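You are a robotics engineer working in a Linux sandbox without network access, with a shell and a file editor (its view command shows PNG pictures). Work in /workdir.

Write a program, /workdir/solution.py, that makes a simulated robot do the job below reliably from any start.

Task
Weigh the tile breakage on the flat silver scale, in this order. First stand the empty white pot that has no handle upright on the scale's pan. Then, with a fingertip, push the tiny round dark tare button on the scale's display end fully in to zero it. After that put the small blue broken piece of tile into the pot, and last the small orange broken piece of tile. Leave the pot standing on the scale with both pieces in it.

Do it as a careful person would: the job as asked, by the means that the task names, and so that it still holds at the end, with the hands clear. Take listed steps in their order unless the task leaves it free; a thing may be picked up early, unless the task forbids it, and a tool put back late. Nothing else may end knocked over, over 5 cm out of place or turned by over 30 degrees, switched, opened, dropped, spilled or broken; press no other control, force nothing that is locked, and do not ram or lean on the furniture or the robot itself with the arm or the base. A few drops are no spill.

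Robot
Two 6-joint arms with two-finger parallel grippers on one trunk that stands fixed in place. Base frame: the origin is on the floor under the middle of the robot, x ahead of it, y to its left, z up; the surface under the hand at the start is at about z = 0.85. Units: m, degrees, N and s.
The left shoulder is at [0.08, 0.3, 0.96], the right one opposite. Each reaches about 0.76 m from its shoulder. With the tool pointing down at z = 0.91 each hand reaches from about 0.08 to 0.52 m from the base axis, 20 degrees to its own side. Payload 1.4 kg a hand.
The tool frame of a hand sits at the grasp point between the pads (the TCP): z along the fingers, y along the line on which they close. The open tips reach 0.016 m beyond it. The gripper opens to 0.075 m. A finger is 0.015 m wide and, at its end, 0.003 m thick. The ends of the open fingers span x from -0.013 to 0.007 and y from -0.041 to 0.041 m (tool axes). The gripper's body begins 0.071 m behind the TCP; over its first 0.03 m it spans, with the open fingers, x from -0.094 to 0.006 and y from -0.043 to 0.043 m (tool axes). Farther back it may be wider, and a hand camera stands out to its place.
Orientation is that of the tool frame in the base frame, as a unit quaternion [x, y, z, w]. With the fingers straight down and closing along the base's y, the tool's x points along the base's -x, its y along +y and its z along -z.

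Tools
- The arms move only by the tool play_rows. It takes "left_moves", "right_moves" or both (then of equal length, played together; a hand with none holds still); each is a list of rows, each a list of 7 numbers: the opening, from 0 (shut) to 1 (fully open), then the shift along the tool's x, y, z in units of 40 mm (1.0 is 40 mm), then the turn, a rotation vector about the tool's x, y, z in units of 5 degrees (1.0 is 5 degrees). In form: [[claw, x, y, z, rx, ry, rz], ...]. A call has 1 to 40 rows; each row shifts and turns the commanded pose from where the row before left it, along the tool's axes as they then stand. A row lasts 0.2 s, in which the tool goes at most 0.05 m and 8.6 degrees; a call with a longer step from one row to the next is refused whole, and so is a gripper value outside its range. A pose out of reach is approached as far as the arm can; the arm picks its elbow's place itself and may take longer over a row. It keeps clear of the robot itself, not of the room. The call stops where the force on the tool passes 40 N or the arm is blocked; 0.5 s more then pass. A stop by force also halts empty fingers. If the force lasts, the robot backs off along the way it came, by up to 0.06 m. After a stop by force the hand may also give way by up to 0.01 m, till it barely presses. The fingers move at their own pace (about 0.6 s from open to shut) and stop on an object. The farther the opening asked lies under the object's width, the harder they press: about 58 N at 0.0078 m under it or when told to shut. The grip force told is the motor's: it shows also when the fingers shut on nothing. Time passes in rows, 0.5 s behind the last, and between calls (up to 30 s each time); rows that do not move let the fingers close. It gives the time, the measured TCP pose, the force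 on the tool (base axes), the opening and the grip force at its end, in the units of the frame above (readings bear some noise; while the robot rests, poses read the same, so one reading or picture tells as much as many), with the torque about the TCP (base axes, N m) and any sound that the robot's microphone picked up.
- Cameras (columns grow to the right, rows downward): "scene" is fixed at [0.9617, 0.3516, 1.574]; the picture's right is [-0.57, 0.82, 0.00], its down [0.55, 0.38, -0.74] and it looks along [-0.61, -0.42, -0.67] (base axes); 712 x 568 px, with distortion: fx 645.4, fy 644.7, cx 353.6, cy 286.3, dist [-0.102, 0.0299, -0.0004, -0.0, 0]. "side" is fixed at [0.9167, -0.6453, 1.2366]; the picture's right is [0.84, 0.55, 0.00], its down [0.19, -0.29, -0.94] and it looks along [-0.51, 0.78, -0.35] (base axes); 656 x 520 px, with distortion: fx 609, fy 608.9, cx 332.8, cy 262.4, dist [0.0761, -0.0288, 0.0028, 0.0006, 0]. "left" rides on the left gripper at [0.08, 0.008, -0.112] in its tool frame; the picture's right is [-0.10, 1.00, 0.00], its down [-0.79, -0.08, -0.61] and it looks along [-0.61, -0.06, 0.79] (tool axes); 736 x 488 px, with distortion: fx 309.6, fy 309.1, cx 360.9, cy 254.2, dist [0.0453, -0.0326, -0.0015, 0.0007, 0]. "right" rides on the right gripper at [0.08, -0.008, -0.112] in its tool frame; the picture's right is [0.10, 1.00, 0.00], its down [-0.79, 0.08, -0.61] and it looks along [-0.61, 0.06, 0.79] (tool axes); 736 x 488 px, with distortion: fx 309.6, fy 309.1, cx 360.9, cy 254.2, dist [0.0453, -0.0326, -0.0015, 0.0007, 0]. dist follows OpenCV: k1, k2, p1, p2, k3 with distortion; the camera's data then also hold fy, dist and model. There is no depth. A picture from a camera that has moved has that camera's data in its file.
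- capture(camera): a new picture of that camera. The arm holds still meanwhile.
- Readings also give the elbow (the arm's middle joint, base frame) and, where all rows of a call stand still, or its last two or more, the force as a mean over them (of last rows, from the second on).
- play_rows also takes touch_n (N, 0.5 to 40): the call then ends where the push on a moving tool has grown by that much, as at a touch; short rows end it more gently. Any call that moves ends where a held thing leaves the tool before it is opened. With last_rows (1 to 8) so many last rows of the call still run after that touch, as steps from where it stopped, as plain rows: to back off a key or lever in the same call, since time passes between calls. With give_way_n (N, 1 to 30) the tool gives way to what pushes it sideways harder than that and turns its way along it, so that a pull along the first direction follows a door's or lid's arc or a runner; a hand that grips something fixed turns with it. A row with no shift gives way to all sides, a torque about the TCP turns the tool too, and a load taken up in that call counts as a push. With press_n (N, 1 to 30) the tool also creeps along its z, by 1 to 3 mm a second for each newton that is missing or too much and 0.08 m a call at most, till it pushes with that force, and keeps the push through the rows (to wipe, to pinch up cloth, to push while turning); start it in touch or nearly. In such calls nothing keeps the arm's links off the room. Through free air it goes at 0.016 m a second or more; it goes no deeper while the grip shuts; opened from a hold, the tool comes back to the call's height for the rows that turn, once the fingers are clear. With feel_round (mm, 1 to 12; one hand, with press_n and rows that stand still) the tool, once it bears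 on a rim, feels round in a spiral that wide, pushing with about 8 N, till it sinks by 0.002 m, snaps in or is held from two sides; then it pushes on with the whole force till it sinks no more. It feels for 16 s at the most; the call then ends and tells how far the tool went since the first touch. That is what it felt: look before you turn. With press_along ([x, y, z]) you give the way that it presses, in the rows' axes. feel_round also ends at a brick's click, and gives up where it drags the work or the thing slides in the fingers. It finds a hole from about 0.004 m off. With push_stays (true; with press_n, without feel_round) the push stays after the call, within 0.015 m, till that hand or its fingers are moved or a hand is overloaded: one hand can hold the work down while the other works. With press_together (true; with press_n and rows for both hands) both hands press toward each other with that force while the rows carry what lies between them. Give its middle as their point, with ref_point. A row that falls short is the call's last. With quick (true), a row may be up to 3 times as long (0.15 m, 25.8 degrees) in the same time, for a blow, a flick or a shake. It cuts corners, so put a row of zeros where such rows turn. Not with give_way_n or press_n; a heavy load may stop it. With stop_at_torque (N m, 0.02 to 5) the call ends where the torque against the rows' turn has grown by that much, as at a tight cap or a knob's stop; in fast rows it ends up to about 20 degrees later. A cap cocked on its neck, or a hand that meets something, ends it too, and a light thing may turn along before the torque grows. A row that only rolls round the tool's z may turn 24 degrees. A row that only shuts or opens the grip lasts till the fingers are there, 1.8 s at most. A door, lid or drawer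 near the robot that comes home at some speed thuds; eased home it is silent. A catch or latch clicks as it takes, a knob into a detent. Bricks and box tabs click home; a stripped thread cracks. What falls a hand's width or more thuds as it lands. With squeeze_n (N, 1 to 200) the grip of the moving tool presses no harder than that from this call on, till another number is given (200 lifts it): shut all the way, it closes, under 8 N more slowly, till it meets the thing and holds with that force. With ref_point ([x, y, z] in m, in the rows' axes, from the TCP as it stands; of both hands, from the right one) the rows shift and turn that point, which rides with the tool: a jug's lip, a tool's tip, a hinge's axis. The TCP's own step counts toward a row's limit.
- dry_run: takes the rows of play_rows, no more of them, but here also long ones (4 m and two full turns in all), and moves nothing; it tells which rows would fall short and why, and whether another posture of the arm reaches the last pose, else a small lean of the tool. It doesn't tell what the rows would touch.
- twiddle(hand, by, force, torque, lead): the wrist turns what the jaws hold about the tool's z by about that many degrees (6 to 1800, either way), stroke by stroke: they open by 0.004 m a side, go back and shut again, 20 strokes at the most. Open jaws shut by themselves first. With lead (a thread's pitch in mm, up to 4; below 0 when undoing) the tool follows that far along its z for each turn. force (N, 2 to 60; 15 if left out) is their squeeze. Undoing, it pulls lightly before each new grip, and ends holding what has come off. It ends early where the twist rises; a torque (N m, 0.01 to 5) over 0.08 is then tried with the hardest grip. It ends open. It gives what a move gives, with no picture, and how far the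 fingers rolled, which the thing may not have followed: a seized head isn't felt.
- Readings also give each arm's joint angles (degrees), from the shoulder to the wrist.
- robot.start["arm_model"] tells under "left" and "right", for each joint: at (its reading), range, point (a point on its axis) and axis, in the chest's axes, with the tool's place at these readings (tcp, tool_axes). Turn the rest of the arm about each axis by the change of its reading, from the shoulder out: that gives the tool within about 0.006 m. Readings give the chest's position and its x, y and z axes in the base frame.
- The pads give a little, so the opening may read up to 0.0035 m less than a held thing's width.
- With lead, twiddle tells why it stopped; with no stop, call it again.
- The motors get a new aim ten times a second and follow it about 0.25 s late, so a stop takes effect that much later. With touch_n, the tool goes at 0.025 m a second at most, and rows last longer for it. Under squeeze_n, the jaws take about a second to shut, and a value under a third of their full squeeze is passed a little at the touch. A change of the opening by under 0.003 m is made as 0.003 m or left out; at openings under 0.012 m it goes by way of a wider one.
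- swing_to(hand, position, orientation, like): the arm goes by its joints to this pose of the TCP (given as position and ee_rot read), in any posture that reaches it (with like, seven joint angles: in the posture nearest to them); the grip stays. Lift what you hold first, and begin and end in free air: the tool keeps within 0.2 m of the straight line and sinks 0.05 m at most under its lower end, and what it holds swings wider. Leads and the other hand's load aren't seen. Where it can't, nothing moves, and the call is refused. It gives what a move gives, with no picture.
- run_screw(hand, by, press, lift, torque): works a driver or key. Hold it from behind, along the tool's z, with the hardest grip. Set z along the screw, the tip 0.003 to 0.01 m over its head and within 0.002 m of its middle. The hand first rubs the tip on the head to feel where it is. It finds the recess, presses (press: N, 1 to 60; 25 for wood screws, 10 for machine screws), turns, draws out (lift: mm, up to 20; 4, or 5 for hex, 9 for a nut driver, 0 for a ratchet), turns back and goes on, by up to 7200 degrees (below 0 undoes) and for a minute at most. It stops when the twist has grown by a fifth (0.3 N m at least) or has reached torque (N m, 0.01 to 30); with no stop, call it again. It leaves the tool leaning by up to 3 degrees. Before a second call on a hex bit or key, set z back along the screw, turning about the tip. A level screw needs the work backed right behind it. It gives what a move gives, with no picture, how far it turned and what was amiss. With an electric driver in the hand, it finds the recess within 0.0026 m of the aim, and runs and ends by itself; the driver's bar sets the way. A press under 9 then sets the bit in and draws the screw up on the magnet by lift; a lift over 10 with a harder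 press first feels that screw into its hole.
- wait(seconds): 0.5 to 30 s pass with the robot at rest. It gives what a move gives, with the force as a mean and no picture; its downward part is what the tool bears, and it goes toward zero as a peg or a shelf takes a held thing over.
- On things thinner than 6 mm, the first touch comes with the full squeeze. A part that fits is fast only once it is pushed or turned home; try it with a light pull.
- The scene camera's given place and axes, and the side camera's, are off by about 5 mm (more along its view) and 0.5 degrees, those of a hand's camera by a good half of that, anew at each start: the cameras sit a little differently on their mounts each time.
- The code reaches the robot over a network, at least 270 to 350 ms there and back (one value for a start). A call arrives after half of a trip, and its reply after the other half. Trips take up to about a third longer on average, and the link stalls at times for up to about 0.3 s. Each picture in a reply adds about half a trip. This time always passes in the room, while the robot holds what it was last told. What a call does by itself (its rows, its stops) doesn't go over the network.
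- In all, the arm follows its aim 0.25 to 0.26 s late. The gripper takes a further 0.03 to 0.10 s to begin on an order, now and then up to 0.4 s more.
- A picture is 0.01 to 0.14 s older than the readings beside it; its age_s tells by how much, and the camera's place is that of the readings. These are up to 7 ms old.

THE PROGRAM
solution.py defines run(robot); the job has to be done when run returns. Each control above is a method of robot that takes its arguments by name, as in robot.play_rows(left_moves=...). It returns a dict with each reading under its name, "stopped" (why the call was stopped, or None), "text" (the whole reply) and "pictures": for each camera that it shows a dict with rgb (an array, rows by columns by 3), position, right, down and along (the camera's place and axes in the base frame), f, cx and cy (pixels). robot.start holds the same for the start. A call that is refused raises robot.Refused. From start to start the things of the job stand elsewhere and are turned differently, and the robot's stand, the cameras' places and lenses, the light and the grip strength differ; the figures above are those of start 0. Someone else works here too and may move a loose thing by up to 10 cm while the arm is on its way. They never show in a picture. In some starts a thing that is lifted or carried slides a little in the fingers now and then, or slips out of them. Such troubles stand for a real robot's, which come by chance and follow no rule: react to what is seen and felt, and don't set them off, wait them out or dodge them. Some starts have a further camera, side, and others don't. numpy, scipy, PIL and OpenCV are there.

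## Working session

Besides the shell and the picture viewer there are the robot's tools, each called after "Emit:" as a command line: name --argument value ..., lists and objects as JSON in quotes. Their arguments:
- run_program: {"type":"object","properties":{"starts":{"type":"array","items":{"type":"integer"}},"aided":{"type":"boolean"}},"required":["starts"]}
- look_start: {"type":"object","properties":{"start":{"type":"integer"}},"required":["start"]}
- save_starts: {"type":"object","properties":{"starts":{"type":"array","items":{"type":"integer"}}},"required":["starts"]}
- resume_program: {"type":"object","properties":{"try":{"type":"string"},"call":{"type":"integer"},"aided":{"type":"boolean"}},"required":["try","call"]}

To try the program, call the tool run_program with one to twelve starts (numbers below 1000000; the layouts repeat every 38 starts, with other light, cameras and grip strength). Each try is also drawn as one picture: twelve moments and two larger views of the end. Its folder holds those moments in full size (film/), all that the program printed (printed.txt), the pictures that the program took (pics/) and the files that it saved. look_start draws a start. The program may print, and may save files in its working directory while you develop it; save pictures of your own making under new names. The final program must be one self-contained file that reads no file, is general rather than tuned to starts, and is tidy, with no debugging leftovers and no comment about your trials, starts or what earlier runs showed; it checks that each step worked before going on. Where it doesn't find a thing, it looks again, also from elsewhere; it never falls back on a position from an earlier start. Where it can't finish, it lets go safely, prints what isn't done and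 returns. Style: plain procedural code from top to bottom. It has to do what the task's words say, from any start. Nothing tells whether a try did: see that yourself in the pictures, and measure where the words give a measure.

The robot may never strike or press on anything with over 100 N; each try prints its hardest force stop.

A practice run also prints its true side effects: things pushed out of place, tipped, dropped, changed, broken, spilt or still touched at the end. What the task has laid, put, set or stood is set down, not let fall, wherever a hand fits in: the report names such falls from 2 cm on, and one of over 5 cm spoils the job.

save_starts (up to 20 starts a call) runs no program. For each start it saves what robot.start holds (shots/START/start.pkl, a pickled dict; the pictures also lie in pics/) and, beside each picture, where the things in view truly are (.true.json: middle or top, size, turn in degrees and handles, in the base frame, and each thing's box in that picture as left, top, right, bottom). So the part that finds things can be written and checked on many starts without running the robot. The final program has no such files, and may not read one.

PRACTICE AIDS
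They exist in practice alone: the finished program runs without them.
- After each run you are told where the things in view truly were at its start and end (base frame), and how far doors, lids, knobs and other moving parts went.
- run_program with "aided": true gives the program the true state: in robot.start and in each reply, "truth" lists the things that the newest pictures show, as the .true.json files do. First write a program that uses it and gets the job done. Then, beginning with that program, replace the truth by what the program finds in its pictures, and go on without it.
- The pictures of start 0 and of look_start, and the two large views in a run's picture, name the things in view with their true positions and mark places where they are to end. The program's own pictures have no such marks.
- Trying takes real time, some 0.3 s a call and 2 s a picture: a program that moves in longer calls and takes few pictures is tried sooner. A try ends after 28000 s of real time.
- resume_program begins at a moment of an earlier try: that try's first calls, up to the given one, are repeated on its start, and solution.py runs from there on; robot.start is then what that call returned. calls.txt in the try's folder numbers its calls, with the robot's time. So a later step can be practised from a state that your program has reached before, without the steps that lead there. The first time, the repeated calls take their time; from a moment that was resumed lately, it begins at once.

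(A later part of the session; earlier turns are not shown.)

```bash
cd /workdir; ls; ls src dev; wc -l src/*.py; cat dev/build.sh; cat src/10_head.py src/20_motion.py
```

```text
__pycache__
dev
pics
runs
shots
solution.py
src
start0
dev:
brief.py
build.sh
calfing.py
calls.py
calpiece.py
calpot.py
calscale.py
cam.py
clear.py
cmd.py
e1.py
e2.py
e3.py
explib.py
fit0.py
fp.py
gaps.py
kin.py
lag.py
lib.py
m1.png
m2.png
m3.png
mont.py
ov.py
press.py
sub.py
summ.py
t0.txt
t1.py
t1.txt
t2.py
t2.txt
t3.py
t3.txt
tf1.py
tf2.py
tf3.py
tilts.py
tips.pkl
tips.py
tone.py
tp1.py
tplan.py
tpw.py
tpw2.py
tr.py
vis.py
wrap.py

src:
10_head.py
20_motion.py
30_vision.py
40_find.py
50_job.py
  137 src/10_head.py
  139 src/20_motion.py
  244 src/30_vision.py
  165 src/40_find.py
  332 src/50_job.py
 1017 total
#!/bin/sh
cd /workdir
if [ "$1" = final ]; then cat src/*.py > solution.py; else cat src/*.py dev/wrap.py > solution.py; fi
python3 -m py_compile solution.py && wc -l solution.py
"""Weigh the tile breakage: pot on the scale, tare, blue piece in, orange piece in.

The left hand carries the pot by its rim; the right hand presses the button and carries the
pieces. The fixed cameras tell roughly where things are. Each last approach is steered by
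fitting the thing's outline in the hand's own camera, which is first calibrated against the
fingers. Lengths are in metres and angles in radians, unless they are named otherwise.

A thing's pose is [x, y, z, yaw, lean about x, lean about y]. In a hand's camera the lean
also takes up the difference between the hand's true and its read orientation.
"""
from itertools import product
from types import SimpleNamespace

import cv2
import numpy as np
from scipy.spatial.transform import Rotation

UP = np.array([0.0, 0.0, 1.0])
BENCH = 0.85
TRAVEL = 1.05  # at this height a hand and its load clear the pot on the scale
ROUNDS = 16  # steps of the job, with those that have to be done again
SURE = 0.55  # the least quality at which the fit of an outline is believed
LIKELY = 0.47  # the same, right where the thing was a moment ago
# The part of the bench that is searched, as the middles of square cells.
CELL = 0.2
CELLS = np.array(list(product((0.35, 0.55, 0.75), np.arange(-0.5, 0.51, CELL), [BENCH])))

# The pot; its origin is the middle of the rim.
POT_HEIGHT, POT_RIM, POT_WALL, POT_TAPER, POT_FOOT = 0.115, 0.050, 0.004, 0.068, 0.0432
# The scale; its origin is the middle of its top, x points away from the display end.
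SCALE_HEIGHT, SCALE_HALF = 0.018, np.array([0.1095, 0.0846])
PAN_MIDDLE = np.array([0.017, 0.0, 0.0])
BUTTON, BUTTON_RADIUS, BUTTON_RISE = np.array([-0.087, -0.055, 0.0]), 0.0091, 0.003
DISPLAY = np.array([[-99.5, -30.2, 0], [-99.5, 30.2, 0], [-75, 30.2, 0], [-75, -30.2, 0]]) / 1000
# A piece of tile; its origin is on the top face, x runs along the longest side.
PIECE_HEIGHT = 0.018
PIECE = np.array([[-32.5, -22, 0], [32.6, -22, 0], [9.7, 21.8, 0], [-24.5, 11, 0]]) / 1000

# The gripper, in tool axes. A finger's outline is as its camera sees it, with y from the pad.
OPEN = 0.075
FINGER = np.array([[6.7, 19.2, -40.1], [6.7, 7.3, -11.6], [6.7, 2.5, 15.1], [6.7, 0, 15.1],
                   [-5.4, 0, 14.9], [-22.9, 0, -8.1], [-38.2, 0, -33.1]]) / 1000
TIP, PAD, CAMERA = FINGER[3], np.array([-0.001, 0.0, 0.008]), np.array([0.08, 0.0, -0.112])

# How each kind of line shows: the gains for an inner side that is brighter, greener or warmer
# than the outer one, for a step of brightness either way, and for a thin bright streak.
GAINS = {"edge": (0, 0, 0, 10, 0), "ridge": (0, 0, 0, 0, 14), "crease": (0, 0, 0, 7, 28),
         "bright": (12, 0, 0, 0, 0), "dark": (-5, 0, 0, 0, 0), "finger": (-8, 0, 0, 0, 0),
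         "display": (0, 25, 0, 4, 0), "blue": (0, 12, -2.5, 0, 0), "orange": (0, -10, 3, 0, 0)}


class Setback(Exception):
    """Something went wrong; the step is to be tried again from how things now stand."""


# ---------------------------------------------------------------- geometry

def unit(v):
    return v / (np.linalg.norm(v, axis=-1, keepdims=True) + 1e-12)


def along(heading):
    return np.array([np.cos(heading), np.sin(heading), 0.0])


def turn(vector):
    return cv2.Rodrigues(np.asarray(vector, float))[0]


def turn_between(start, end):
    """Rotation vector, in base axes, that takes one orientation to the other."""
    return Rotation.from_matrix(end @ start.T).as_rotvec()


def lean_of(pose):
    return turn([pose[4], pose[5], 0.0])


def axes_of(pose):
    return lean_of(pose) @ turn(pose[3] * UP)


def placed(pose, points):
    return points @ axes_of(pose).T + pose[:3]


def relative(pose, points):
    return (points - pose[:3]) @ axes_of(pose)


def tool_axes(heading, tilt, roll=0.0):
    """Fingers down and tilted towards the heading; with no roll they close on a level line."""
    return turn(heading * UP) @ turn([roll, 0.0, 0.0]) @ turn([0.0, np.pi - tilt, 0.0])


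def grid(half, step, heights=(0.0,)):
    steps = np.arange(-half, half + 1e-9, step)
    return np.array(np.meshgrid(steps, steps, heights)).reshape(3, -1).T


def arc(middle, radius, first=0.0, last=2 * np.pi, count=16):
    angles = np.linspace(first, last, count + 1)
    radius = radius / np.cos((last - first) / count / 2)
    return middle + radius * np.c_[np.cos(angles), np.sin(angles), 0 * angles]


def side_normals(corners):
    """Outward normals of a level polygon whose corners run anticlockwise."""
    return unit(np.cross(np.roll(corners, -1, 0) - corners, UP))


def hand_points(opening):
    """Points on the fingers, the gripper's body and its camera, in tool axes."""
    back = np.arange(-TIP[2], 0.07, 0.004)
    front = np.interp(back, [-0.015, 0.008, 0.033, 0.066], [-0.0054, -0.023, -0.038, -0.06])
    thick = np.interp(back, [-0.015, 0.012, 0.04, 0.05], [0.003, 0.0073, 0.019, 0.025])
    finger = np.vstack([np.c_[front + share * (TIP[0] - front), opening / 2 + part * thick, -back]
                        for share, part in ((0, 0), (0, 0.5), (0.5, 0.75), (1, 1), (1, 0))])
    body = list(product(np.linspace(-0.094, 0.006, 6), np.linspace(-0.045, 0.045, 5), (-0.071, -0.1)))
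    camera = CAMERA + list(product((-0.04, -0.018, 0.018), (-0.026, 0.026), (-0.018, 0.018)))
    return np.vstack([finger, finger * [1, -1, 1], body, camera])


def room(points, things):
    """How far these points stay from the things, each taken as an upright prism."""
    least = np.inf
    for thing in things:
        local, normals = relative(thing.pose, points), side_normals(thing.shape.corners)
        beside = local @ normals.T - np.sum(thing.shape.corners * normals, 1)
        least = min(least, np.maximum(beside.max(1), local[:, 2]).min())
    return least


def lies_on(pose, thing):
    return room(np.array([[*pose[:2], BENCH]]), [thing]) < 0


# ---------------------------------------------------------------- the arms

def arm_of(start, hand):
    """The six moving joints of an arm, in the base frame."""
    model = start["arm_model"][hand]
    chest, axes = np.array(start["chest position"]), np.array(start["chest axes"])
    used = [i for i, (low, high) in enumerate(model["range"]) if high > low]
    return SimpleNamespace(
        at=np.radians(model["at"])[used], limits=np.radians(model["range"])[used],
        points=np.array(model["point"])[used] @ axes + chest,
        directions=unit(np.array(model["axis"])[used] @ axes),
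        tcp=np.array(model["tcp"]) @ axes + chest,
        tool=Rotation.from_matrix((np.array(model["tool_axes"]) @ axes).T).as_matrix())


def in_reach(rig, hand, position, axes, bend=0.65):
    """Whether the arm gets to a pose with some degrees to spare at every joint."""
    arm = rig.arms[hand]
    low, high = arm.limits[:, 0] + 0.06, arm.limits[:, 1] - 0.06
    low[2] = bend  # a nearly straight elbow follows small corrections badly
    angles = np.clip(arm.at, low, high)
    for _ in range(30):
        rotation, shift, points, directions = np.eye(3), np.zeros(3), [], []
        for point, direction, change in zip(arm.points, arm.directions, angles - arm.at):
            points.append(rotation @ point + shift)
            directions.append(rotation @ direction)
            rotation = rotation @ turn(direction * change)
            shift = points[-1] - rotation @ point
        tcp = rotation @ arm.tcp + shift
        error = np.r_[position - tcp, 0.3 * turn_between(rotation @ arm.tool, axes)]
        if np.linalg.norm(error) < 5e-4:
            return True
        directions = np.array(directions)
        jacobian = np.r_[np.cross(directions, tcp - np.array(points)).T, 0.3 * directions.T]
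        step = np.linalg.solve(jacobian.T @ jacobian + 2e-5 * np.eye(6), jacobian.T @ error)
        angles = np.clip(angles + step / max(1.0, np.abs(step).max() / 0.4), low, high)
    return False


def bearing(rig, hand, position):
    """Heading from the shoulder to a place."""
    x, y = position[:2] - rig.arms[hand].points[0, :2]
    return np.arctan2(y, x)


def leaned(rig, hand, position, axes, bend=0.65):
    """These axes, leaned outwards no more than the arm needs to reach the place."""
    hinge = np.cross(along(bearing(rig, hand, position)), UP)
    for angle in np.radians(np.arange(0, 70, 2)):
        if in_reach(rig, hand, position, turn(angle * hinge) @ axes, bend):
            return turn(angle * hinge) @ axes
    raise Setback(f"a place is out of the {hand} arm's reach")


def tool_pose(rig, hand):
    return (np.array(rig.reading[hand + "_position"]),
            Rotation.from_quat(rig.reading[hand + "_ee_rot"]).as_matrix())


def gap(rig, hand):
    return rig.reading[hand + "_finger_gap"]


def holding(rig, hand):
    return rig.opening[hand] == 0 and gap(rig, hand) > 0.002


def move(rig, hand, position, axes, step=0.025):
    """Go straight to a pose, to within the joints' friction, in rows of at most this length.

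    The way is taken from the readings, so the arm's sag is made up for. The rows are in the
    commanded axes, which are therefore kept track of; since a row that falls short takes the
    command back with it, that track is also drawn towards the readings.
    """
    now, now_axes = tool_pose(rig, hand)
    shift, rotation = position - now, turn_between(now_axes, axes)
    commanded, rows = rig.commanded[hand], []
    count = int(np.ceil(max(np.linalg.norm(shift) / step, np.linalg.norm(rotation) / (4 * step), 1)))
    for _ in range(count):
        rows.append([rig.opening[hand] / OPEN, *(commanded.T @ shift / count / 0.04),
                     *(np.degrees(commanded.T @ rotation) / count / 5)])
        commanded = turn(rotation / count) @ commanded
    for first in range(0, count, 40):
        rig.reading = rig.robot.play_rows(**{hand + "_moves": np.array(rows[first:first + 40]).tolist()})
        if rig.reading["stopped"]:
            rig.commanded[hand] = tool_pose(rig, hand)[1]
            raise Setback(rig.reading["stopped"])
    now, now_axes = tool_pose(rig, hand)
    rig.commanded[hand] = turn(turn_between(commanded, now_axes) / 5) @ commanded
    if np.linalg.norm(now - position) > 0.06:
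        raise Setback(f"the {hand} hand fell short")


def settle(rig, hand, position, axes, within, step=0.008):
    """Go to a pose, correcting by the readings. A descent goes in stages, so as not to overshoot."""
    for _ in range(4):
        now, now_axes = tool_pose(rig, hand)
        angle = np.linalg.norm(turn_between(now_axes, axes))
        if np.linalg.norm(position - now) < within and angle < 0.02 + 4 * within:
            break
        move(rig, hand, position + 0.4 * max(now[2] - position[2] - 0.008, 0) * UP, axes, step)


def rise(rig, hand, height):
    """Go straight up to a height: the first centimetres without turning, if the arm can."""
    position, axes = tool_pose(rig, hand)
    if height - position[2] > 0.06:
        move(rig, hand, position + 0.04 * UP, leaned(rig, hand, position + 0.04 * UP, axes, 0.5), 0.014)
    if height - position[2] > 0.012:
        position[2] = height
        settle(rig, hand, position, leaned(rig, hand, position, axes), 0.015, 0.02)


def travel(rig, hand, position, axes):
    """Go to a pose by way of the height at which nothing is in the way."""
    rise(rig, hand, TRAVEL)
    above = np.r_[position[:2], max(position[2], TRAVEL)]
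    settle(rig, hand, above, leaned(rig, hand, above, axes), 0.02, 0.025)
    if position[2] < TRAVEL - 0.005:
        move(rig, hand, position, leaned(rig, hand, position, axes), 0.02)


def park(rig, hand):
    position = np.array([0.28, 0.45 if hand == "left" else -0.45, TRAVEL])
    travel(rig, hand, position, tool_axes(bearing(rig, hand, position), np.radians(15)))


def set_fingers(rig, hand, opening):
    if abs(opening - rig.opening[hand]) > 1e-6:
        rig.opening[hand] = min(opening, OPEN)
        rows = [[rig.opening[hand] / OPEN, 0, 0, 0, 0, 0, 0]] * 3
        rig.reading = rig.robot.play_rows(**{hand + "_moves": rows}, squeeze_n=30)


def let_go(rig, hand):
    set_fingers(rig, hand, gap(rig, hand) + 0.02)
    rise(rig, hand, TRAVEL)
```

```bash
cd /workdir; cat src/30_vision.py src/40_find.py
```

```text
# ---------------------------------------------------------------- pictures

def make_view(picture):
    """An undistorted picture with its camera. The fourth channel marks usable pixels."""
    lens = np.array([[picture["f"], 0, picture["cx"]],
                     [0, picture.get("fy", picture["f"]), picture["cy"]], [0, 0, 1.0]])
    distortion = np.array(picture.get("dist", np.zeros(5)), float)
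    rgb = cv2.undistort(picture["rgb"], lens, distortion)
    usable = cv2.undistort(np.ones(rgb.shape[:2], np.float32), lens, distortion) > 0.99
    usable = cv2.erode(usable.astype(np.uint8), np.ones((5, 5), np.uint8), borderValue=0)
    smooth = cv2.GaussianBlur(rgb.astype(np.float32), (0, 0), 0.7)
    red, green, blue = cv2.split(0.85 * np.log(smooth + 15) - 0.2 * np.log(270 - smooth))  # spreads highlights
    channels = np.dstack([(red + green + blue) / 3, green - 0.6 * red - 0.4 * blue, red - blue, usable])
    axes = Rotation.from_matrix(np.array([picture[k] for k in ("right", "down", "along")]).T)
    return SimpleNamespace(channels=channels.astype(np.float32), lens=lens, axes=axes.as_matrix(),
                           position=np.array(picture["position"]), tool=None)


def pixels(view, points):
    seen = (points - view.position) @ view.axes @ view.lens.T
    return seen[..., :2] / np.maximum(seen[..., 2:], 1e-3)


def pixels_per_metre(view, place):
    return view.lens[0, 0] / np.linalg.norm(place[:3] - view.position)


def sample(view, at):
    return cv2.remap(view.channels, np.clip(at, -9, 9999).astype(np.float32), None, cv2.INTER_LINEAR)


def calibrate_mount(rig, hand, view):
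    """Find how the hand's camera truly sits, from where it shows the fingers."""
    position, axes = tool_pose(rig, hand)
    local = SimpleNamespace(channels=view.channels, lens=view.lens, axes=axes.T @ view.axes,
                            position=axes.T @ (view.position - position))
    outline = finger_outline(gap(rig, hand))
    shifts = grid(0.01, 0.00125, np.arange(-0.01, 0.0101, 0.00125))
    start = np.r_[shifts[scores(local, outline, np.zeros(6), shifts, 2.5).argmax()], 0, 0, 0]
    pose, quality = refine(local, outline, start, np.zeros(6), np.full(6, 0.003))
    if quality > rig.mounts[hand].quality:
        rig.mounts[hand] = SimpleNamespace(pose=pose, quality=quality)


def look(rig, camera, load=None):
    """A new view. A hand's camera is corrected for its mount; the gripper and its load are masked."""
    view = make_view(rig.robot.capture(camera=camera)["pictures"][camera])
    if camera not in rig.arms:
        return view
    if rig.mounts[camera].quality < 0.95 and gap(rig, camera) > OPEN - 0.001:
        calibrate_mount(rig, camera, view)
    position, axes = view.tool = tool_pose(rig, camera)
    mount = rig.mounts[camera].pose
    correction = axes @ axes_of(mount).T @ axes.T
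    view.axes = correction @ view.axes
    view.position = position + correction @ (view.position - position - axes @ mount[:3])
    half = gap(rig, camera) / 2
    root = [[0.007, 0.024, -0.045], [0.007, 0.025, -0.066], [-0.06, 0, -0.066], [-0.06, 0.025, -0.066]]
    body = [[x, y, z] for x, z in ((0.007, -0.056), (-0.09, -0.066), (0.03, -0.09)) for y in (0.01, -half)]
    mask = np.zeros(view.channels.shape[:2], np.uint8)
    parts = [(part + np.array([0, half, 0])) * [1, side, 1]
             for part in (FINGER[1:6], np.r_[FINGER[[1, 5]], root], body) for side in (-1, 1)]
    for part in parts + ([] if load is None else [load]):
        corners = pixels(view, part @ axes.T + position)
        cv2.fillConvexPoly(mask, cv2.convexHull(np.round(corners).astype(np.int32)), 1)
    view.channels[..., 3] *= 1 - cv2.dilate(mask, np.ones((7, 7), np.uint8))
    return view


# ---------------------------------------------------------------- outlines
# An outline is a function of the eye's place in the thing's own axes. It lists marks:
# (kind, point, direction of the line there, a point on the line's inner side, weight).

def line(kind, corners, inside, spacing, weight=1.0):
    marks = []
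    for a, b in zip(corners[:-1], corners[1:]):
        count = max(1, round(np.linalg.norm(b - a) / spacing))
        marks += [(kind, a + (i + 0.5) / count * (b - a), b - a, inside, weight) for i in range(count)]
    return marks


def finger_outline(opening):
    marks = []
    for side in (-1, 1):
        corners = (FINGER + [0, opening / 2, 0]) * [1, side, 1]
        for part, weight in ((corners[:3], 1), (corners[2:4], 3), (corners[3:], 1)):
            marks += line("finger", part, corners.mean(0), 0.004, weight)
    return lambda eye: marks


def pot_outline(eye):
    outer = POT_RIM + 0.0014
    towards = np.arctan2(eye[1], eye[0])
    spread = np.arccos(np.clip((outer + POT_TAPER * eye[2]) / np.hypot(eye[0], eye[1]), -1, 0.98))
    marks = line("ridge", arc(0 * UP, POT_RIM, count=48), 0 * UP, 1)
    for angle in (towards - spread, towards + spread):
        out = np.array([np.cos(angle), np.sin(angle), 0])
        flank = [out * (outer - POT_TAPER * depth) - depth * UP for depth in (0.008, 0.1)]
        marks += line("edge", flank, -0.05 * UP, 0.008, 0.6)
    foot = arc(-0.1114 * UP, POT_FOOT, towards - 0.8 * spread, towards + 0.8 * spread, 12)
    return marks + line("bright", foot, -0.08 * UP, 1, 0.8)


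def scale_outline(eye):
    rounding = 0.018
    corners = np.vstack([
        arc(np.r_[signs * (SCALE_HALF - rounding), -0.0024], rounding,
            k * np.pi / 2, (k + 1) * np.pi / 2, 3)
        for k, signs in enumerate(np.array([[1, 1], [-1, 1], [-1, -1], [1, -1]]))])
    return (line("dark", arc(BUTTON, BUTTON_RADIUS), BUTTON, 1, 1.5)
            + line("display", DISPLAY[[0, 1, 2, 3, 0]], DISPLAY.mean(0), 0.005)
            + line("edge", np.r_[corners, corners[:1]], 0 * UP, 0.012, 0.5))


def piece_outline(colour, corners):
    def outline(eye):
        facing = np.sum(side_normals(corners) * unit(eye - corners), 1) > 0.03
        marks, down = [], -PIECE_HEIGHT * UP
        for i, (a, b) in enumerate(zip(corners, np.roll(corners, -1, 0))):
            if facing[i]:
                marks += line("crease", [a, b], 0 * UP, 0.004, 0.6)
                marks += line(colour, [a + down, b + down], down / 2, 0.004)
            else:
                marks += line(colour, [a, b], down / 2, 0.004)
            if facing[i] != facing[i - 1]:
                marks += line(colour, [a, a + down], down / 2, 0.004)
        return marks
    return outline


# ---------------------------------------------------------------- fitting outlines

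def draw_marks(view, outline, pose):
    """An outline's marks in a view, with their outward normals in the picture."""
    kinds, *rest = zip(*outline(relative(pose, view.position)))
    points, directions, insides, weights = (np.array(values, float) for values in rest)
    at = pixels(view, placed(pose, points))
    normals = unit(pixels(view, placed(pose, points + 1e-4 * unit(directions))) - at)[:, ::-1] * [1, -1]
    normals[np.sum(normals * (at - pixels(view, placed(pose, insides))), 1) < 0] *= -1
    rim_width = np.clip(0.0024 * pixels_per_metre(view, pose), 2, 4)
    return SimpleNamespace(gains=np.array([GAINS[kind] for kind in kinds], np.float32), points=points,
                           weights=weights, at=at, normals=normals,
                           least_width=rim_width * (np.array(kinds) == "ridge"))


def strength(view, marks, at, width):
    """How clearly each mark shows at these pixels (1 is clear), and whether it can be seen.

    What changes along a line counts against it, which keeps clutter from passing for one.
    """
    across = marks.normals * np.maximum(width, marks.least_width)[:, None]
    along = across[:, ::-1] * [1, -1]
    inner, middle, outer = (sample(view, at + side * across) for side in (-1, 0, 1))
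    step, drift = inner - outer, sample(view, at + along) - sample(view, at - along)
    signed, signed_drift = (np.einsum("...ij,ij->...i", d[..., :3], marks.gains[:, :3]) for d in (step, drift))
    either = np.abs(step[..., 0]) - np.abs(drift[..., 0])
    streak = middle[..., 0] - (inner[..., 0] + outer[..., 0]) / 2 - np.abs(step[..., 0]) / 4
    value = np.max([signed - np.abs(signed_drift), either * marks.gains[:, 3], streak * marks.gains[:, 4]], 0)
    visible = np.minimum(inner[..., 3], outer[..., 3]) > 0.99
    return np.maximum(value, 0) * visible, visible


def scores(view, outline, pose, shifts, width, every=1):
    """How well the outline fits at each shift of the pose, going by every so many of its marks."""
    marks = draw_marks(view, lambda eye: outline(eye)[::every], pose)
    value, visible = strength(view, marks, pixels(view, placed(pose, marks.points) + shifts[:, None]), width)
    return np.where(visible, np.minimum(value, 1), 0.2) @ marks.weights / marks.weights.sum()


def nearest_lines(view, marks, reach):
    """For each mark: pixels to the best line near it, its clearness, and whether it is in sight."""
    offsets = np.arange(-2 * reach, 2 * reach + 0.01, 0.5)
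    value, visible = strength(view, marks, marks.at + offsets[:, None, None] * marks.normals, 1.2)
    inner = value[1:-1]
    peaks = (inner >= value[:-2]) & (inner > value[2:]) & visible[:-2] & visible[2:]
    merit = peaks * np.minimum(inner, np.sqrt(inner)) * np.exp(-0.5 * (offsets[1:-1, None] / reach) ** 2)
    best, each = merit.argmax(0) + 1, np.arange(value.shape[1])
    a, b, c = (value[best + k, each] for k in (-1, 0, 1))
    offset = offsets[best] + 0.25 * np.clip((c - a) / np.maximum(2 * b - a - c, 1e-6), -1, 1)
    return offset, np.minimum(b, 1) * (merit.max(0) > 0), visible[len(offsets) // 2]


def refine(view, outline, pose, prior, spread, in_sight=0.6):
    """Pull the outline onto the picture's lines. Returns the pose and a quality from 0 to 1.

    The quality drops where less than the given share of the outline is in sight.
    """
    for reach in (6, 3.5, 2, 1.5):
        marks = draw_marks(view, outline, pose)
        offset, clearness, _ = nearest_lines(view, marks, reach)
        moved = [pixels(view, placed(pose + 1e-5 * d, marks.points)) - marks.at for d in np.eye(6)]
        jacobian = np.sum(np.array(moved) * marks.normals, 2).T / 1e-5
        change = np.zeros(6)
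        for _ in range(4):
            weight = marks.weights * clearness / (1 + (2 * (offset - jacobian @ change) / reach) ** 2)
            change = np.linalg.solve(jacobian.T @ (weight[:, None] * jacobian) + np.diag(spread ** -2.0),
                                     jacobian.T @ (weight * offset) + (prior - pose) / spread ** 2)
        pose = pose + change
    marks = draw_marks(view, outline, pose)
    offset, clearness, visible = nearest_lines(view, marks, 1.5)
    support = marks.weights @ (clearness * np.exp(-0.5 * (offset / 1.2) ** 2))
    return pose, support / max(marks.weights @ visible, in_sight * marks.weights.sum())


def fit(view, outline, guess, half, yaws=(0.0,), in_sight=0.6):
    """Find a thing within `half` of a guess, turned by any of the yaws. Returns its pose and the quality."""
    def refined(start):
        return refine(view, outline, start, np.r_[guess[:3], start[3], guess[4:]], spread, in_sight)

    def merit(result):
        return result[1] - 4 * np.sum((result[0][4:] - guess[4:]) ** 2)

    by_hand = view.tool is not None
    spread = np.array([0.05, 0.05, 0.012, 0.2, 0.05, 0.05] if by_hand else [0.05, 0.05, 0.003, 0.2, 0.01, 0.01])
    high = max(half - 0.012, 0.012) if by_hand else 0.0
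    shifts = grid(half, 0.003, np.arange(-high, high + 0.001, 0.006))
    starts = []
    for yaw in yaws:
        start = guess + [0, 0, 0, yaw, 0, 0]
        score = scores(view, outline, start, shifts, 3.0 if by_hand else 2.0)
        starts += [(start + np.r_[shifts[k], 0, 0, 0], score[k]) for k in np.argsort(-score)[:3]]
    best = max((refined(start) for start, _ in best_first(starts)[:5]), key=merit)
    jolts = np.random.default_rng(0).normal(size=(8 if by_hand else 0, 6))
    for jolt in jolts * [0.001, 0.001, 0.001, 0.03, 0.04, 0.04]:
        best = max(best, refined(best[0] + jolt), key=merit)
    return best


def best_first(found):
    return sorted(found, key=lambda result: -result[1])


def levelled(view, seen):
    """A pose that a hand saw, turned about the TCP so that it stands level."""
    tcp = view.tool[0]
    return np.r_[tcp + lean_of(seen).T @ (seen[:3] - tcp), seen[3], 0, 0]


def as_seen(view, pose, lean):
    """How a level pose shows to a hand that sees the world with this lean."""
    tcp = view.tool[0]
    return np.r_[tcp + turn([*lean, 0.0]) @ (pose[:3] - tcp), pose[3], lean]


# ---------------------------------------------------------------- finding things

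def make_thing(name, shapes, height, step, turns):
    """A thing of the job, with a shape for each side that it may lie on.

    A search for it goes in steps of this length and through so many turns.
    """
    shapes = [SimpleNamespace(outline=outline, corners=corners) for outline, corners in shapes]
    return SimpleNamespace(name=name, shapes=shapes, shape=shapes[0], height=height, step=step,
                           yaws=np.arange(turns) * 2 * np.pi / turns, pose=None, seen=None)


def make_rig(robot):
    """All that is known about the robot, the things and how far the job has come."""
    rig = SimpleNamespace(robot=robot, reading=robot.start, arms={}, commanded={}, opening={},
                          mounts={}, leans={}, picked_at={},
                          figures=None, on_pan=False, zeroed=False, pot_empty=True, last_act=None)
    for hand in ("left", "right"):
        rig.arms[hand] = arm_of(robot.start, hand)
        rig.commanded[hand] = tool_pose(rig, hand)[1]
        rig.opening[hand] = OPEN
        rig.mounts[hand] = SimpleNamespace(pose=np.zeros(6), quality=0.0)
        rig.leans[hand] = np.zeros(2)
    rig.fixed_cameras = [name for name in robot.start["pictures"] if name not in rig.arms]
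    rim = arc(0 * UP, POT_RIM + POT_WALL / 2)[:-1]
    top = np.array([[1, 1, 0], [-1, 1, 0], [-1, -1, 0], [1, -1, 0]]) * np.r_[SCALE_HALF, 0]
    faces = (PIECE, PIECE[::-1] * [1, -1, 1])
    rig.pot = make_thing("pot", [(pot_outline, rim)], POT_HEIGHT, 0.003, 1)
    rig.scale = make_thing("scale", [(scale_outline, top)], SCALE_HEIGHT, 0.008, 36)
    rig.pieces = [make_thing(colour + " piece", [(piece_outline(colour, face), face) for face in faces],
                             PIECE_HEIGHT, 0.006, 18) for colour in ("blue", "orange")]
    return rig


def search(view, thing, cells, count):
    """Look for a thing all over these square cells. Returns (pose, quality, shape) of the best places."""
    shifts, found = grid(CELL / 2, thing.step), []
    cells = cells + thing.height * UP
    places = np.vstack([cell + shifts for cell in cells])
    widths = [max(2.0, 0.8 * thing.step * pixels_per_metre(view, cell)) for cell in cells]
    for shape in thing.shapes:
        values = np.max([np.concatenate([scores(view, shape.outline, np.r_[cell, yaw, 0, 0], shifts, width, 3)
                                         for cell, width in zip(cells, widths)]) for yaw in thing.yaws], 0)
        for _ in range(count):
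            place = places[values.argmax()]
            values[np.linalg.norm(places - place, axis=1) < 0.025] = -1
            guess = np.r_[place, 0, 0, 0]
            found.append((*fit(view, shape.outline, guess, 0.012, thing.yaws, in_sight=0.85), shape))
    return found


def spot(rig, hand, view, thing):
    """Bring a thing's pose up to date from a hand's view from above. Returns whether it was seen.

    Where it doesn't fit well at its last place, the bench round about is searched.
    """
    guess = as_seen(view, thing.pose, rig.leans[hand])
    found = [(*fit(view, shape.outline, guess, 0.024, thing.yaws), shape) for shape in thing.shapes]
    quality = best_first(found)[0][1]
    if quality < SURE + 0.08:
        cells = guess[:3] - thing.height * UP + grid(CELL / 2, CELL)
        found += [result for result in search(view, thing, cells, 3)
                  if np.linalg.norm(result[0][:3] - guess[:3]) < 0.15 and result[1] > quality + 0.08]
    seen, quality, shape = best_first(found)[0]
    if quality >= SURE:
        thing.seen, thing.pose, thing.shape = seen, levelled(view, seen), shape
    return quality >= SURE


def follow(rig, hand, view, thing):
    """Bring a thing's pose up to date from close by. Returns whether it is still there."""
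    seen, quality = fit(view, thing.shape.outline, as_seen(view, thing.pose, rig.leans[hand]), 0.024)
    if quality >= LIKELY:
        thing.seen, thing.pose = seen, levelled(view, seen)
    return quality >= LIKELY


def look_at(rig, hand, thing):
    """Take a hand's camera to where it shows a thing clear of the fingers."""
    target = thing.pose[:3] - thing.height / 2 * UP
    slant, least_tilt = (0.28, 20) if thing in rig.pieces else (0.36, 26)
    for tilt in np.radians(np.arange(least_tilt, 60, 3)):
        axes = tool_axes(bearing(rig, hand, target), tilt)
        ray, eye = axes @ [-slant, 0, 1], axes @ CAMERA
        position = target + ray * (TRAVEL + eye[2] - target[2]) / ray[2] - eye
        if in_reach(rig, hand, position, axes):
            travel(rig, hand, position, axes)
            break
    return look(rig, hand)


def go_see(rig, hand, thing):
    """Look at a thing with a hand, following it if it has moved. Returns the view, or None."""
    for _ in range(3):
        before = thing.pose
        view = look_at(rig, hand, thing)
        if not spot(rig, hand, view, thing):
            return None
        if np.linalg.norm(thing.pose[:3] - before[:3]) < 0.04:
            if thing not in rig.pieces:
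                rig.leans[hand] = thing.seen[4:]
            return view
    return None


def survey(rig, things):
    """With the hands out of the way, list for each thing where the fixed cameras would put it."""
    for hand in rig.arms:
        if not holding(rig, hand):
            park(rig, hand)
    views = [look(rig, camera) for camera in rig.fixed_cameras]
    found = [best_first(sum((search(view, thing, CELLS, 4) for view in views), [])) for thing in things]
    return [[np.r_[pose[:4], 0, 0] for pose, _, _ in results] for results in found]


def find(rig, hand, thing):
    """Leave a hand looking at a thing: where it was, where the fixed cameras show it, or anywhere."""
    def leads():
        yield thing.pose
        yield from survey(rig, [thing])[0][:4]
        own_side = CELLS[CELLS[:, 1] * (1 if hand == "left" else -1) > -CELL]
        yield from (np.r_[cell + thing.height * UP, 0, 0, 0] for cell in own_side)

    last_known = thing.pose
    for lead in leads():
        thing.pose = lead
        view = go_see(rig, hand, thing)
        if view:
            return view
    thing.pose = last_known
    raise Setback(f"the {thing.name} is nowhere to be seen")


def aim(rig, hand, thing, point, axes):
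    """A tool pose that is given in a thing's axes, as the hand's readings are to show it."""
    return placed(thing.pose, point), turn([*rig.leans[hand], 0.0]) @ axes_of(thing.pose) @ axes


def close_in(rig, hand, thing, point, axes, heights, within, load=None, watch=None):
    """Bring the tool down over a pose given in the thing's axes, looking again at each height.

    Each view is also handed to `watch`. The joints' friction swallows small corrections, so
    after a miss the hand backs off and comes down anew.
    """
    def goal(height):
        position, wanted = aim(rig, hand, thing, point + height * UP, axes)
        return position, leaned(rig, hand, position, wanted, 0.5)

    planned = placed(thing.pose, point + 0.02 * axes.T)
    travel(rig, hand, *goal(heights[0]))
    for attempt in range(4):
        for height in heights:
            settle(rig, hand, *goal(height), within=0.0025 + 0.25 * (height - heights[-1]))
            view = look(rig, hand, load)
            seen = follow(rig, hand, view, thing)
            if not seen or np.abs(placed(thing.pose, point + 0.02 * axes.T) - planned).max() > 0.03:
                raise Setback(f"the {thing.name} is no longer where it was")
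            if watch:
                watch(view)
        if np.linalg.norm(goal(heights[-1])[0] - tool_pose(rig, hand)[0]) < within + 0.001 * attempt:
            return
        heights = (heights[-1] + 0.025, heights[-1])
    raise Setback(f"the hand did not get to the {thing.name}")
```

```bash
cd /workdir; cat src/50_job.py
```

```text
# ---------------------------------------------------------------- the pot

def pot_grip(heading, tilt):
    """The tool's pose, in the pot's axes, with the pads flat on the wall at the left of the rim."""
    axes = tool_axes(heading, tilt, -np.arctan(POT_TAPER))
    return (POT_RIM - 0.001) * along(heading + np.pi / 2) - 0.013 * UP - axes @ PAD, axes


def check_pot_stays(view, expected):
    """From close by only the pot's foot and flanks show well; they must not fit far better elsewhere."""
    shifts = grid(0.09, 0.003)
    score = scores(view, lambda eye: [mark for mark in pot_outline(eye) if mark[0] != "ridge"],
                   expected, shifts @ axes_of(expected).T, 2.5)
    if score.max() > score[np.linalg.norm(shifts, axis=1) < 0.012].max() + 0.2:
        raise Setback("the pot is no longer where it was")


def pick_pot(rig):
    """Take the pot by the rim, at a tilt with which the arm also reaches over the pan.

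    Returns the rim's middle in tool axes.
    """
    hand = "left"
    find(rig, hand, rig.pot)
    places = [rig.pot.pose[:3], placed(rig.scale.pose, PAN_MIDDLE + POT_HEIGHT * UP)]
    lean = turn([*rig.leans[hand], 0.0])
    for tilt in np.radians(np.arange(30, 63, 2)):
        grips = [pot_grip(bearing(rig, hand, place) + np.radians(20), tilt) for place in places]
        if all(in_reach(rig, hand, place + point + 0.03 * UP, lean @ axes, 0.8)
               for place, (point, axes) in zip(places, grips)):
            break
    set_fingers(rig, hand, 0.04)
    # From lower down the camera would see the rim edge on.
    close_in(rig, hand, rig.pot, *grips[0], (0.08, 0.055), 0.01)
    rig.leans[hand] = rig.pot.seen[4:]
    position, axes = aim(rig, hand, rig.pot, *grips[0])
    settle(rig, hand, position + 0.028 * UP, axes, 0.006)
    check_pot_stays(look(rig, hand), rig.pot.seen)
    settle(rig, hand, position, axes, 0.003)
    set_fingers(rig, hand, 0.0)
    position, axes = rig.picked_at[hand] = tool_pose(rig, hand)
    if not 0.002 < gap(rig, hand) < 0.012:
        let_go(rig, hand)
        raise Setback("the fingers missed the pot's wall")
    return (rig.pot.pose[:3] - position) @ axes


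def carry_pot(rig, position, axes):
    """Take the pot over a place, just high enough to clear the scale."""
    hand = "left"
    now, now_axes = tool_pose(rig, hand)
    height = rig.picked_at[hand][0][2] + 0.025 + (0 if lies_on(rig.pot.pose, rig.scale) else SCALE_HEIGHT)
    settle(rig, hand, np.r_[now[:2], height], now_axes, 0.006, 0.01)
    position = np.r_[position[:2], height]
    move(rig, hand, position, leaned(rig, hand, position, axes), 0.02)


def stand_pot(rig, rim_in_hand):
    """Lower the held pot, as the right hand's camera directs, till the display shows that the pan bears it."""
    hand, figures = "left", []
    pan = placed(rig.scale.pose, PAN_MIDDLE)
    swing = bearing(rig, hand, pan) - bearing(rig, hand, rig.pot.pose)
    upright = turn(swing * UP) @ rig.picked_at[hand][1]
    carry_pot(rig, pan - upright @ rim_in_hand, upright)
    for _ in range(8):
        view = find(rig, "right", rig.scale)
        figures.append(read_display(rig, view))
        position, axes = tool_pose(rig, hand)
        guess = as_seen(view, np.r_[position + axes @ rim_in_hand, 0, 0, 0], rig.leans["right"])
        seen, quality = fit(view, pot_outline, guess, 0.048)
        if quality < SURE or not holding(rig, hand):
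            raise Setback("the pot is not to be seen in the hand")
        foot = relative(rig.scale.seen, placed(seen, arc(-POT_HEIGHT * UP, POT_FOOT)[:-1]))
        aside, height = (PAN_MIDDLE - foot.mean(0)) * [1, 1, 0], foot[:, 2].min()
        borne = height < 0.012 and not same_figures(figures[-1], figures[0])
        if np.linalg.norm(aside) > (0.015 if borne else 0.011):
            down = height - 0.012
        elif not borne:
            down = max(height + 0.002, 0.005)
        else:
            let_go(rig, hand)
            rig.pot.pose = np.r_[placed(rig.scale.pose, PAN_MIDDLE + POT_HEIGHT * UP), 0, 0, 0]
            return
        position += axes_of(rig.scale.pose) @ aside - down * UP
        settle(rig, hand, position, leaned(rig, hand, position, upright), 0.003)
    raise Setback("the pot does not come down on the pan")


# ---------------------------------------------------------------- the button

def plan_press(rig):
    """The tool's pose, in the scale's axes, with the fingertip on the button and clear of the pot."""
    button = BUTTON + BUTTON_RISE * UP
    heading = bearing(rig, "right", placed(rig.scale.pose, button)) - rig.scale.pose[3]
    for clearance, aside, tilt in product((0.03, 0.015), (0, -25, 25, -50, 50), (38, 44, 48)):
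        axes = tool_axes(heading + np.radians(aside), np.radians(tilt))
        point = button - axes @ TIP
        if (room(placed(rig.scale.pose, point + hand_points(0.0) @ axes.T), [rig.pot]) > clearance
                and in_reach(rig, "right", *aim(rig, "right", rig.scale, point + 0.02 * UP, axes))):
            return point, axes
    raise Setback("the fingertip cannot get at the button")


def press_tare(rig):
    """Push the button in with the tip of the shut fingers, till it clicks."""
    def watch_pot(view):
        check_pot_stays(view, np.r_[placed(rig.scale.seen, pot_place), rig.scale.seen[3:]])

    hand = "right"
    pot_place = np.r_[relative(rig.scale.seen, rig.pot.seen[:3])[:2], POT_HEIGHT]
    point, axes = plan_press(rig)
    set_fingers(rig, hand, 0.0)
    close_in(rig, hand, rig.scale, point, axes, (0.07, 0.035, 0.01), 0.004, watch=watch_pot)
    # The wrist gives under the push and would let the tip slide ahead, so it leads back a little.
    way = -unit(UP + 0.2 * unit(tool_pose(rig, hand)[1][:, 2] * [1, 1, 0]))
    rig.reading = rig.robot.play_rows(right_moves=[[0.0] * 7] * 16, press_n=6,
                                      press_along=(way @ rig.commanded[hand]).tolist())
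    if "click" not in rig.reading["text"]:
        raise Setback("the button did not click")
    rig.last_act = "press"


# ---------------------------------------------------------------- the pieces

def piece_grips(corners):
    """Ways to pinch a piece between a side and the corner opposite: (middle, direction, width)."""
    for a, b, normal in zip(corners, np.roll(corners, -1, 0), side_normals(corners)):
        corner = corners[(corners @ normal).argmin()]
        width = (a - corner) @ normal
        if 0.2 < (corner - a) @ (b - a) / np.sum((b - a) ** 2) < 0.8:
            middle, across = corner + width / 2 * normal, np.cross(UP, normal)
            middle += 0.25 * across * (across @ (corners.mean(0) - middle))
            yield middle, np.arctan2(normal[1], normal[0]), width


def plan_pinch(rig, piece):
    """The easiest grip on a piece that the arm reaches with room to spare, in the piece's axes."""
    hand, options = "right", []
    ahead = bearing(rig, hand, piece.pose) - piece.pose[3]
    for (middle, direction, width), side, skew, tilt, roll in product(
            piece_grips(piece.shape.corners), (-90, 90), range(-20, 21, 10), range(-10, 51, 6), (0, -7, 7)):
        heading = direction + np.radians(side + skew)
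        swing = np.degrees(np.arccos(np.cos(heading - ahead)))
        cost = 1200 * width + 0.04 * skew ** 2 + 0.002 * swing ** 2 + 0.01 * (tilt - 22) ** 2 + 2 * abs(roll)
        if swing < 110:
            options.append((cost, middle, width, tool_axes(heading, np.radians(tilt), np.radians(roll))))
    options.sort(key=lambda option: option[0])
    others = [other for other in [rig.scale] + rig.pieces if other is not piece and not lies_on(piece.pose, other)]
    for bend, (_, middle, width, axes) in product((0.72, 0.5), options):
        opening = min(width + 0.02, OPEN)
        points = (hand_points(opening) - PAD) @ axes.T + middle
        lift = (0.0075 - piece.height - points[:, 2].min()) * UP
        point, points = middle - axes @ PAD + lift, placed(piece.pose, points + lift)
        if (room(points, [piece]) > 0.004 and room(points, others) > 0.006 and room(points, [rig.pot]) > 0.015
                and in_reach(rig, hand, *aim(rig, hand, piece, point, axes), bend)):
            return point, axes, opening
    raise Setback(f"the fingers cannot get at the {piece.name}")


def pick_piece(rig, piece):
    hand = "right"
    view = find(rig, hand, piece)
    for other in rig.pieces:
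        if other is not piece:
            spot(rig, hand, view, other)
    point, axes, opening = plan_pinch(rig, piece)
    set_fingers(rig, hand, opening)
    close_in(rig, hand, piece, point, axes, (0.045, 0.0), 0.005)
    set_fingers(rig, hand, 0.0)
    rig.picked_at[hand] = tool_pose(rig, hand)
    if gap(rig, hand) < 0.03:
        let_go(rig, hand)
        raise Setback(f"the fingers missed the {piece.name}")
    rig.last_act = "lift"
    rise(rig, hand, TRAVEL)


def held_corners(rig, view, piece):
    """The corners of the held piece in tool axes, as the view shows them."""
    (position, axes), (start, start_axes) = view.tool, rig.picked_at["right"]
    back = start_axes @ axes.T
    as_picked = SimpleNamespace(channels=view.channels, lens=view.lens, tool=(start, start_axes),
                                axes=back @ view.axes, position=start + back @ (view.position - position))
    seen, quality = fit(as_picked, piece.shape.outline, piece.seen, 0.018, np.radians(range(-20, 21, 10)))
    corners = np.r_[piece.shape.corners, piece.shape.corners - piece.height * UP]
    return (placed(seen if quality >= LIKELY else piece.seen, corners) - start) @ start_axes


def deepest_place(points):
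    """Where to put the TCP, from the rim's middle, so that these points go deepest into the pot."""
    shifts = grid(0.03, 0.002)
    radii = np.linalg.norm(shifts[:, None, :2] + points[:, :2], axis=2)
    for margin in (0.007, 0.005, 0.003):
        depths = (POT_RIM - POT_WALL / 2 - margin - radii) / POT_TAPER
        over_wall = radii < POT_RIM + POT_WALL + 2 * margin
        lowest = np.where(depths > 0, -depths, np.where(over_wall, margin, -POT_HEIGHT / 2))
        heights = (lowest - points[:, 2]).max(1)
        if heights.min() + points[:, 2].min() < -0.015:
            break
    return shifts[heights.argmin()] + heights.min() * UP


def lower_piece(rig, piece):
    """Lower the held piece into the pot as far as the fingers fit, and let it go."""
    hand = "right"
    load = held_corners(rig, look(rig, hand), piece)
    heading = bearing(rig, hand, rig.pot.pose)
    above = rig.pot.pose[:3] + 0.03 * UP + 0.015 * along(heading)
    axes = leaned(rig, hand, above, tool_axes(heading, np.radians(10)))
    opening = min(gap(rig, hand) + 0.008, OPEN)
    points = np.r_[hand_points(opening), load] @ axes.T
    point = deepest_place(points)
    over = max(0.012 - point[2] - points[:, 2].min(), 0.0)
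    close_in(rig, hand, rig.pot, point, axes, (over + 0.025, over), 0.006, load)
    settle(rig, hand, placed(rig.pot.pose, point), tool_pose(rig, hand)[1], 0.005)
    if not holding(rig, hand):
        raise Setback(f"the {piece.name} slipped out")
    set_fingers(rig, hand, opening)
    rig.pot_empty, rig.last_act = False, "release"


# ---------------------------------------------------------------- how things stand

def read_display(rig, view):
    """The figures on the scale's display, seen square on."""
    near, far = DISPLAY.min(0) + 0.002, DISPLAY.max(0) - 0.002
    x, y = np.meshgrid(np.arange(near[0], far[0], 0.0005), np.arange(near[1], far[1], 0.0005))
    return sample(view, pixels(view, placed(rig.scale.seen, np.dstack([x, y, 0 * x]))))[..., 0].copy()


def same_figures(one, other):
    return cv2.matchTemplate(one, other[4:-4, 4:-4], cv2.TM_CCOEFF_NORMED).max() > 0.85


def pot_is_on_pan(rig, view):
    """Whether the pot stands upright on the pan; as long as it is empty, well inside it."""
    last_known = rig.pot.pose
    rig.pot.pose = np.r_[placed(rig.scale.pose, PAN_MIDDLE + POT_HEIGHT * UP), 0, 0, 0]
    if not spot(rig, "right", view, rig.pot):
        rig.pot.pose = last_known
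        return False
    rim, foot = relative(rig.scale.seen, placed(rig.pot.seen, np.array([0 * UP, -POT_HEIGHT * UP])))
    allowed = 0.022 if rig.pot_empty else 0.03
    return np.abs(foot - PAN_MIDDLE).max() < allowed and np.linalg.norm((rim - foot)[:2]) < 0.02


def fell_beside_pot(rig, view, piece):
    """Whether any camera shows the piece lying on the scale; if so, its place is noted."""
    views = [view] + [look(rig, camera) for camera in rig.fixed_cameras]
    cells = rig.scale.pose[:3] + grid(0.02, 0.04)
    for pose, quality, _ in best_first(sum((search(each, piece, cells, 2) for each in views), [])):
        if quality >= SURE and lies_on(pose, rig.scale):
            piece.pose = np.r_[pose[:4], 0, 0]
            return True
    return False


def look_round(rig):
    """Find all things, and note how the empty scale shows zero."""
    things = [rig.pot, rig.scale, *rig.pieces]
    for thing, poses in zip(things, survey(rig, things)):
        thing.pose = poses[0]
    rig.figures = read_display(rig, find(rig, "right", rig.scale))


def take_stock(rig):
    """Look at the pot and the display to see whether the last step has worked."""
    view = find(rig, "right", rig.scale)
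    figures = read_display(rig, view)
    rig.on_pan = pot_is_on_pan(rig, view)
    if not rig.on_pan:
        if rig.pot_empty:
            rig.zeroed, rig.last_act = False, None
    elif same_figures(figures, rig.figures):
        rig.zeroed = rig.zeroed or rig.last_act == "press"
    elif rig.last_act == "release" or (rig.last_act == "lift" and not fell_beside_pot(rig, view, rig.pieces[0])):
        rig.pieces.pop(0)
        rig.figures, rig.pot_empty, rig.last_act = figures, False, None


# ---------------------------------------------------------------- the job

def clear_hands(rig):
    """Set down what a hand still holds where it came from; lift and open both hands."""
    for hand in rig.arms:
        if holding(rig, hand):
            position, axes = rig.picked_at[hand]
            if hand == "left":
                carry_pot(rig, position, axes)
            else:
                travel(rig, hand, position + 0.04 * UP, axes)
                rig.last_act = None
            settle(rig, hand, position, axes, 0.003)
            let_go(rig, hand)
        rise(rig, hand, TRAVEL)
        set_fingers(rig, hand, OPEN)
    park(rig, "left")


def left_to_do(rig):
    return (["stand the pot on the scale"] * (not rig.on_pan) + ["zero the scale"] * (not rig.zeroed)
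            + [f"put the {piece.name} into the pot" for piece in rig.pieces])


def run(robot):
    rig = make_rig(robot)
    for _ in range(ROUNDS):
        try:
            clear_hands(rig)
            if rig.figures is None:
                look_round(rig)
            take_stock(rig)
            if not rig.on_pan:
                stand_pot(rig, pick_pot(rig))
            elif not rig.zeroed:
                press_tare(rig)
            elif rig.pieces:
                pick_piece(rig, rig.pieces[0])
                lower_piece(rig, rig.pieces[0])
            else:
                break
        except (Setback, robot.Refused) as trouble:
            print(f"Setback: {trouble}")
    for _ in range(3):
        try:
            clear_hands(rig)
            park(rig, "right")
            break
        except (Setback, robot.Refused) as trouble:
            print(f"The hands are not clear yet: {trouble}")
    if left_to_do(rig):
        print("Not done: " + "; ".join(left_to_do(rig)))
```

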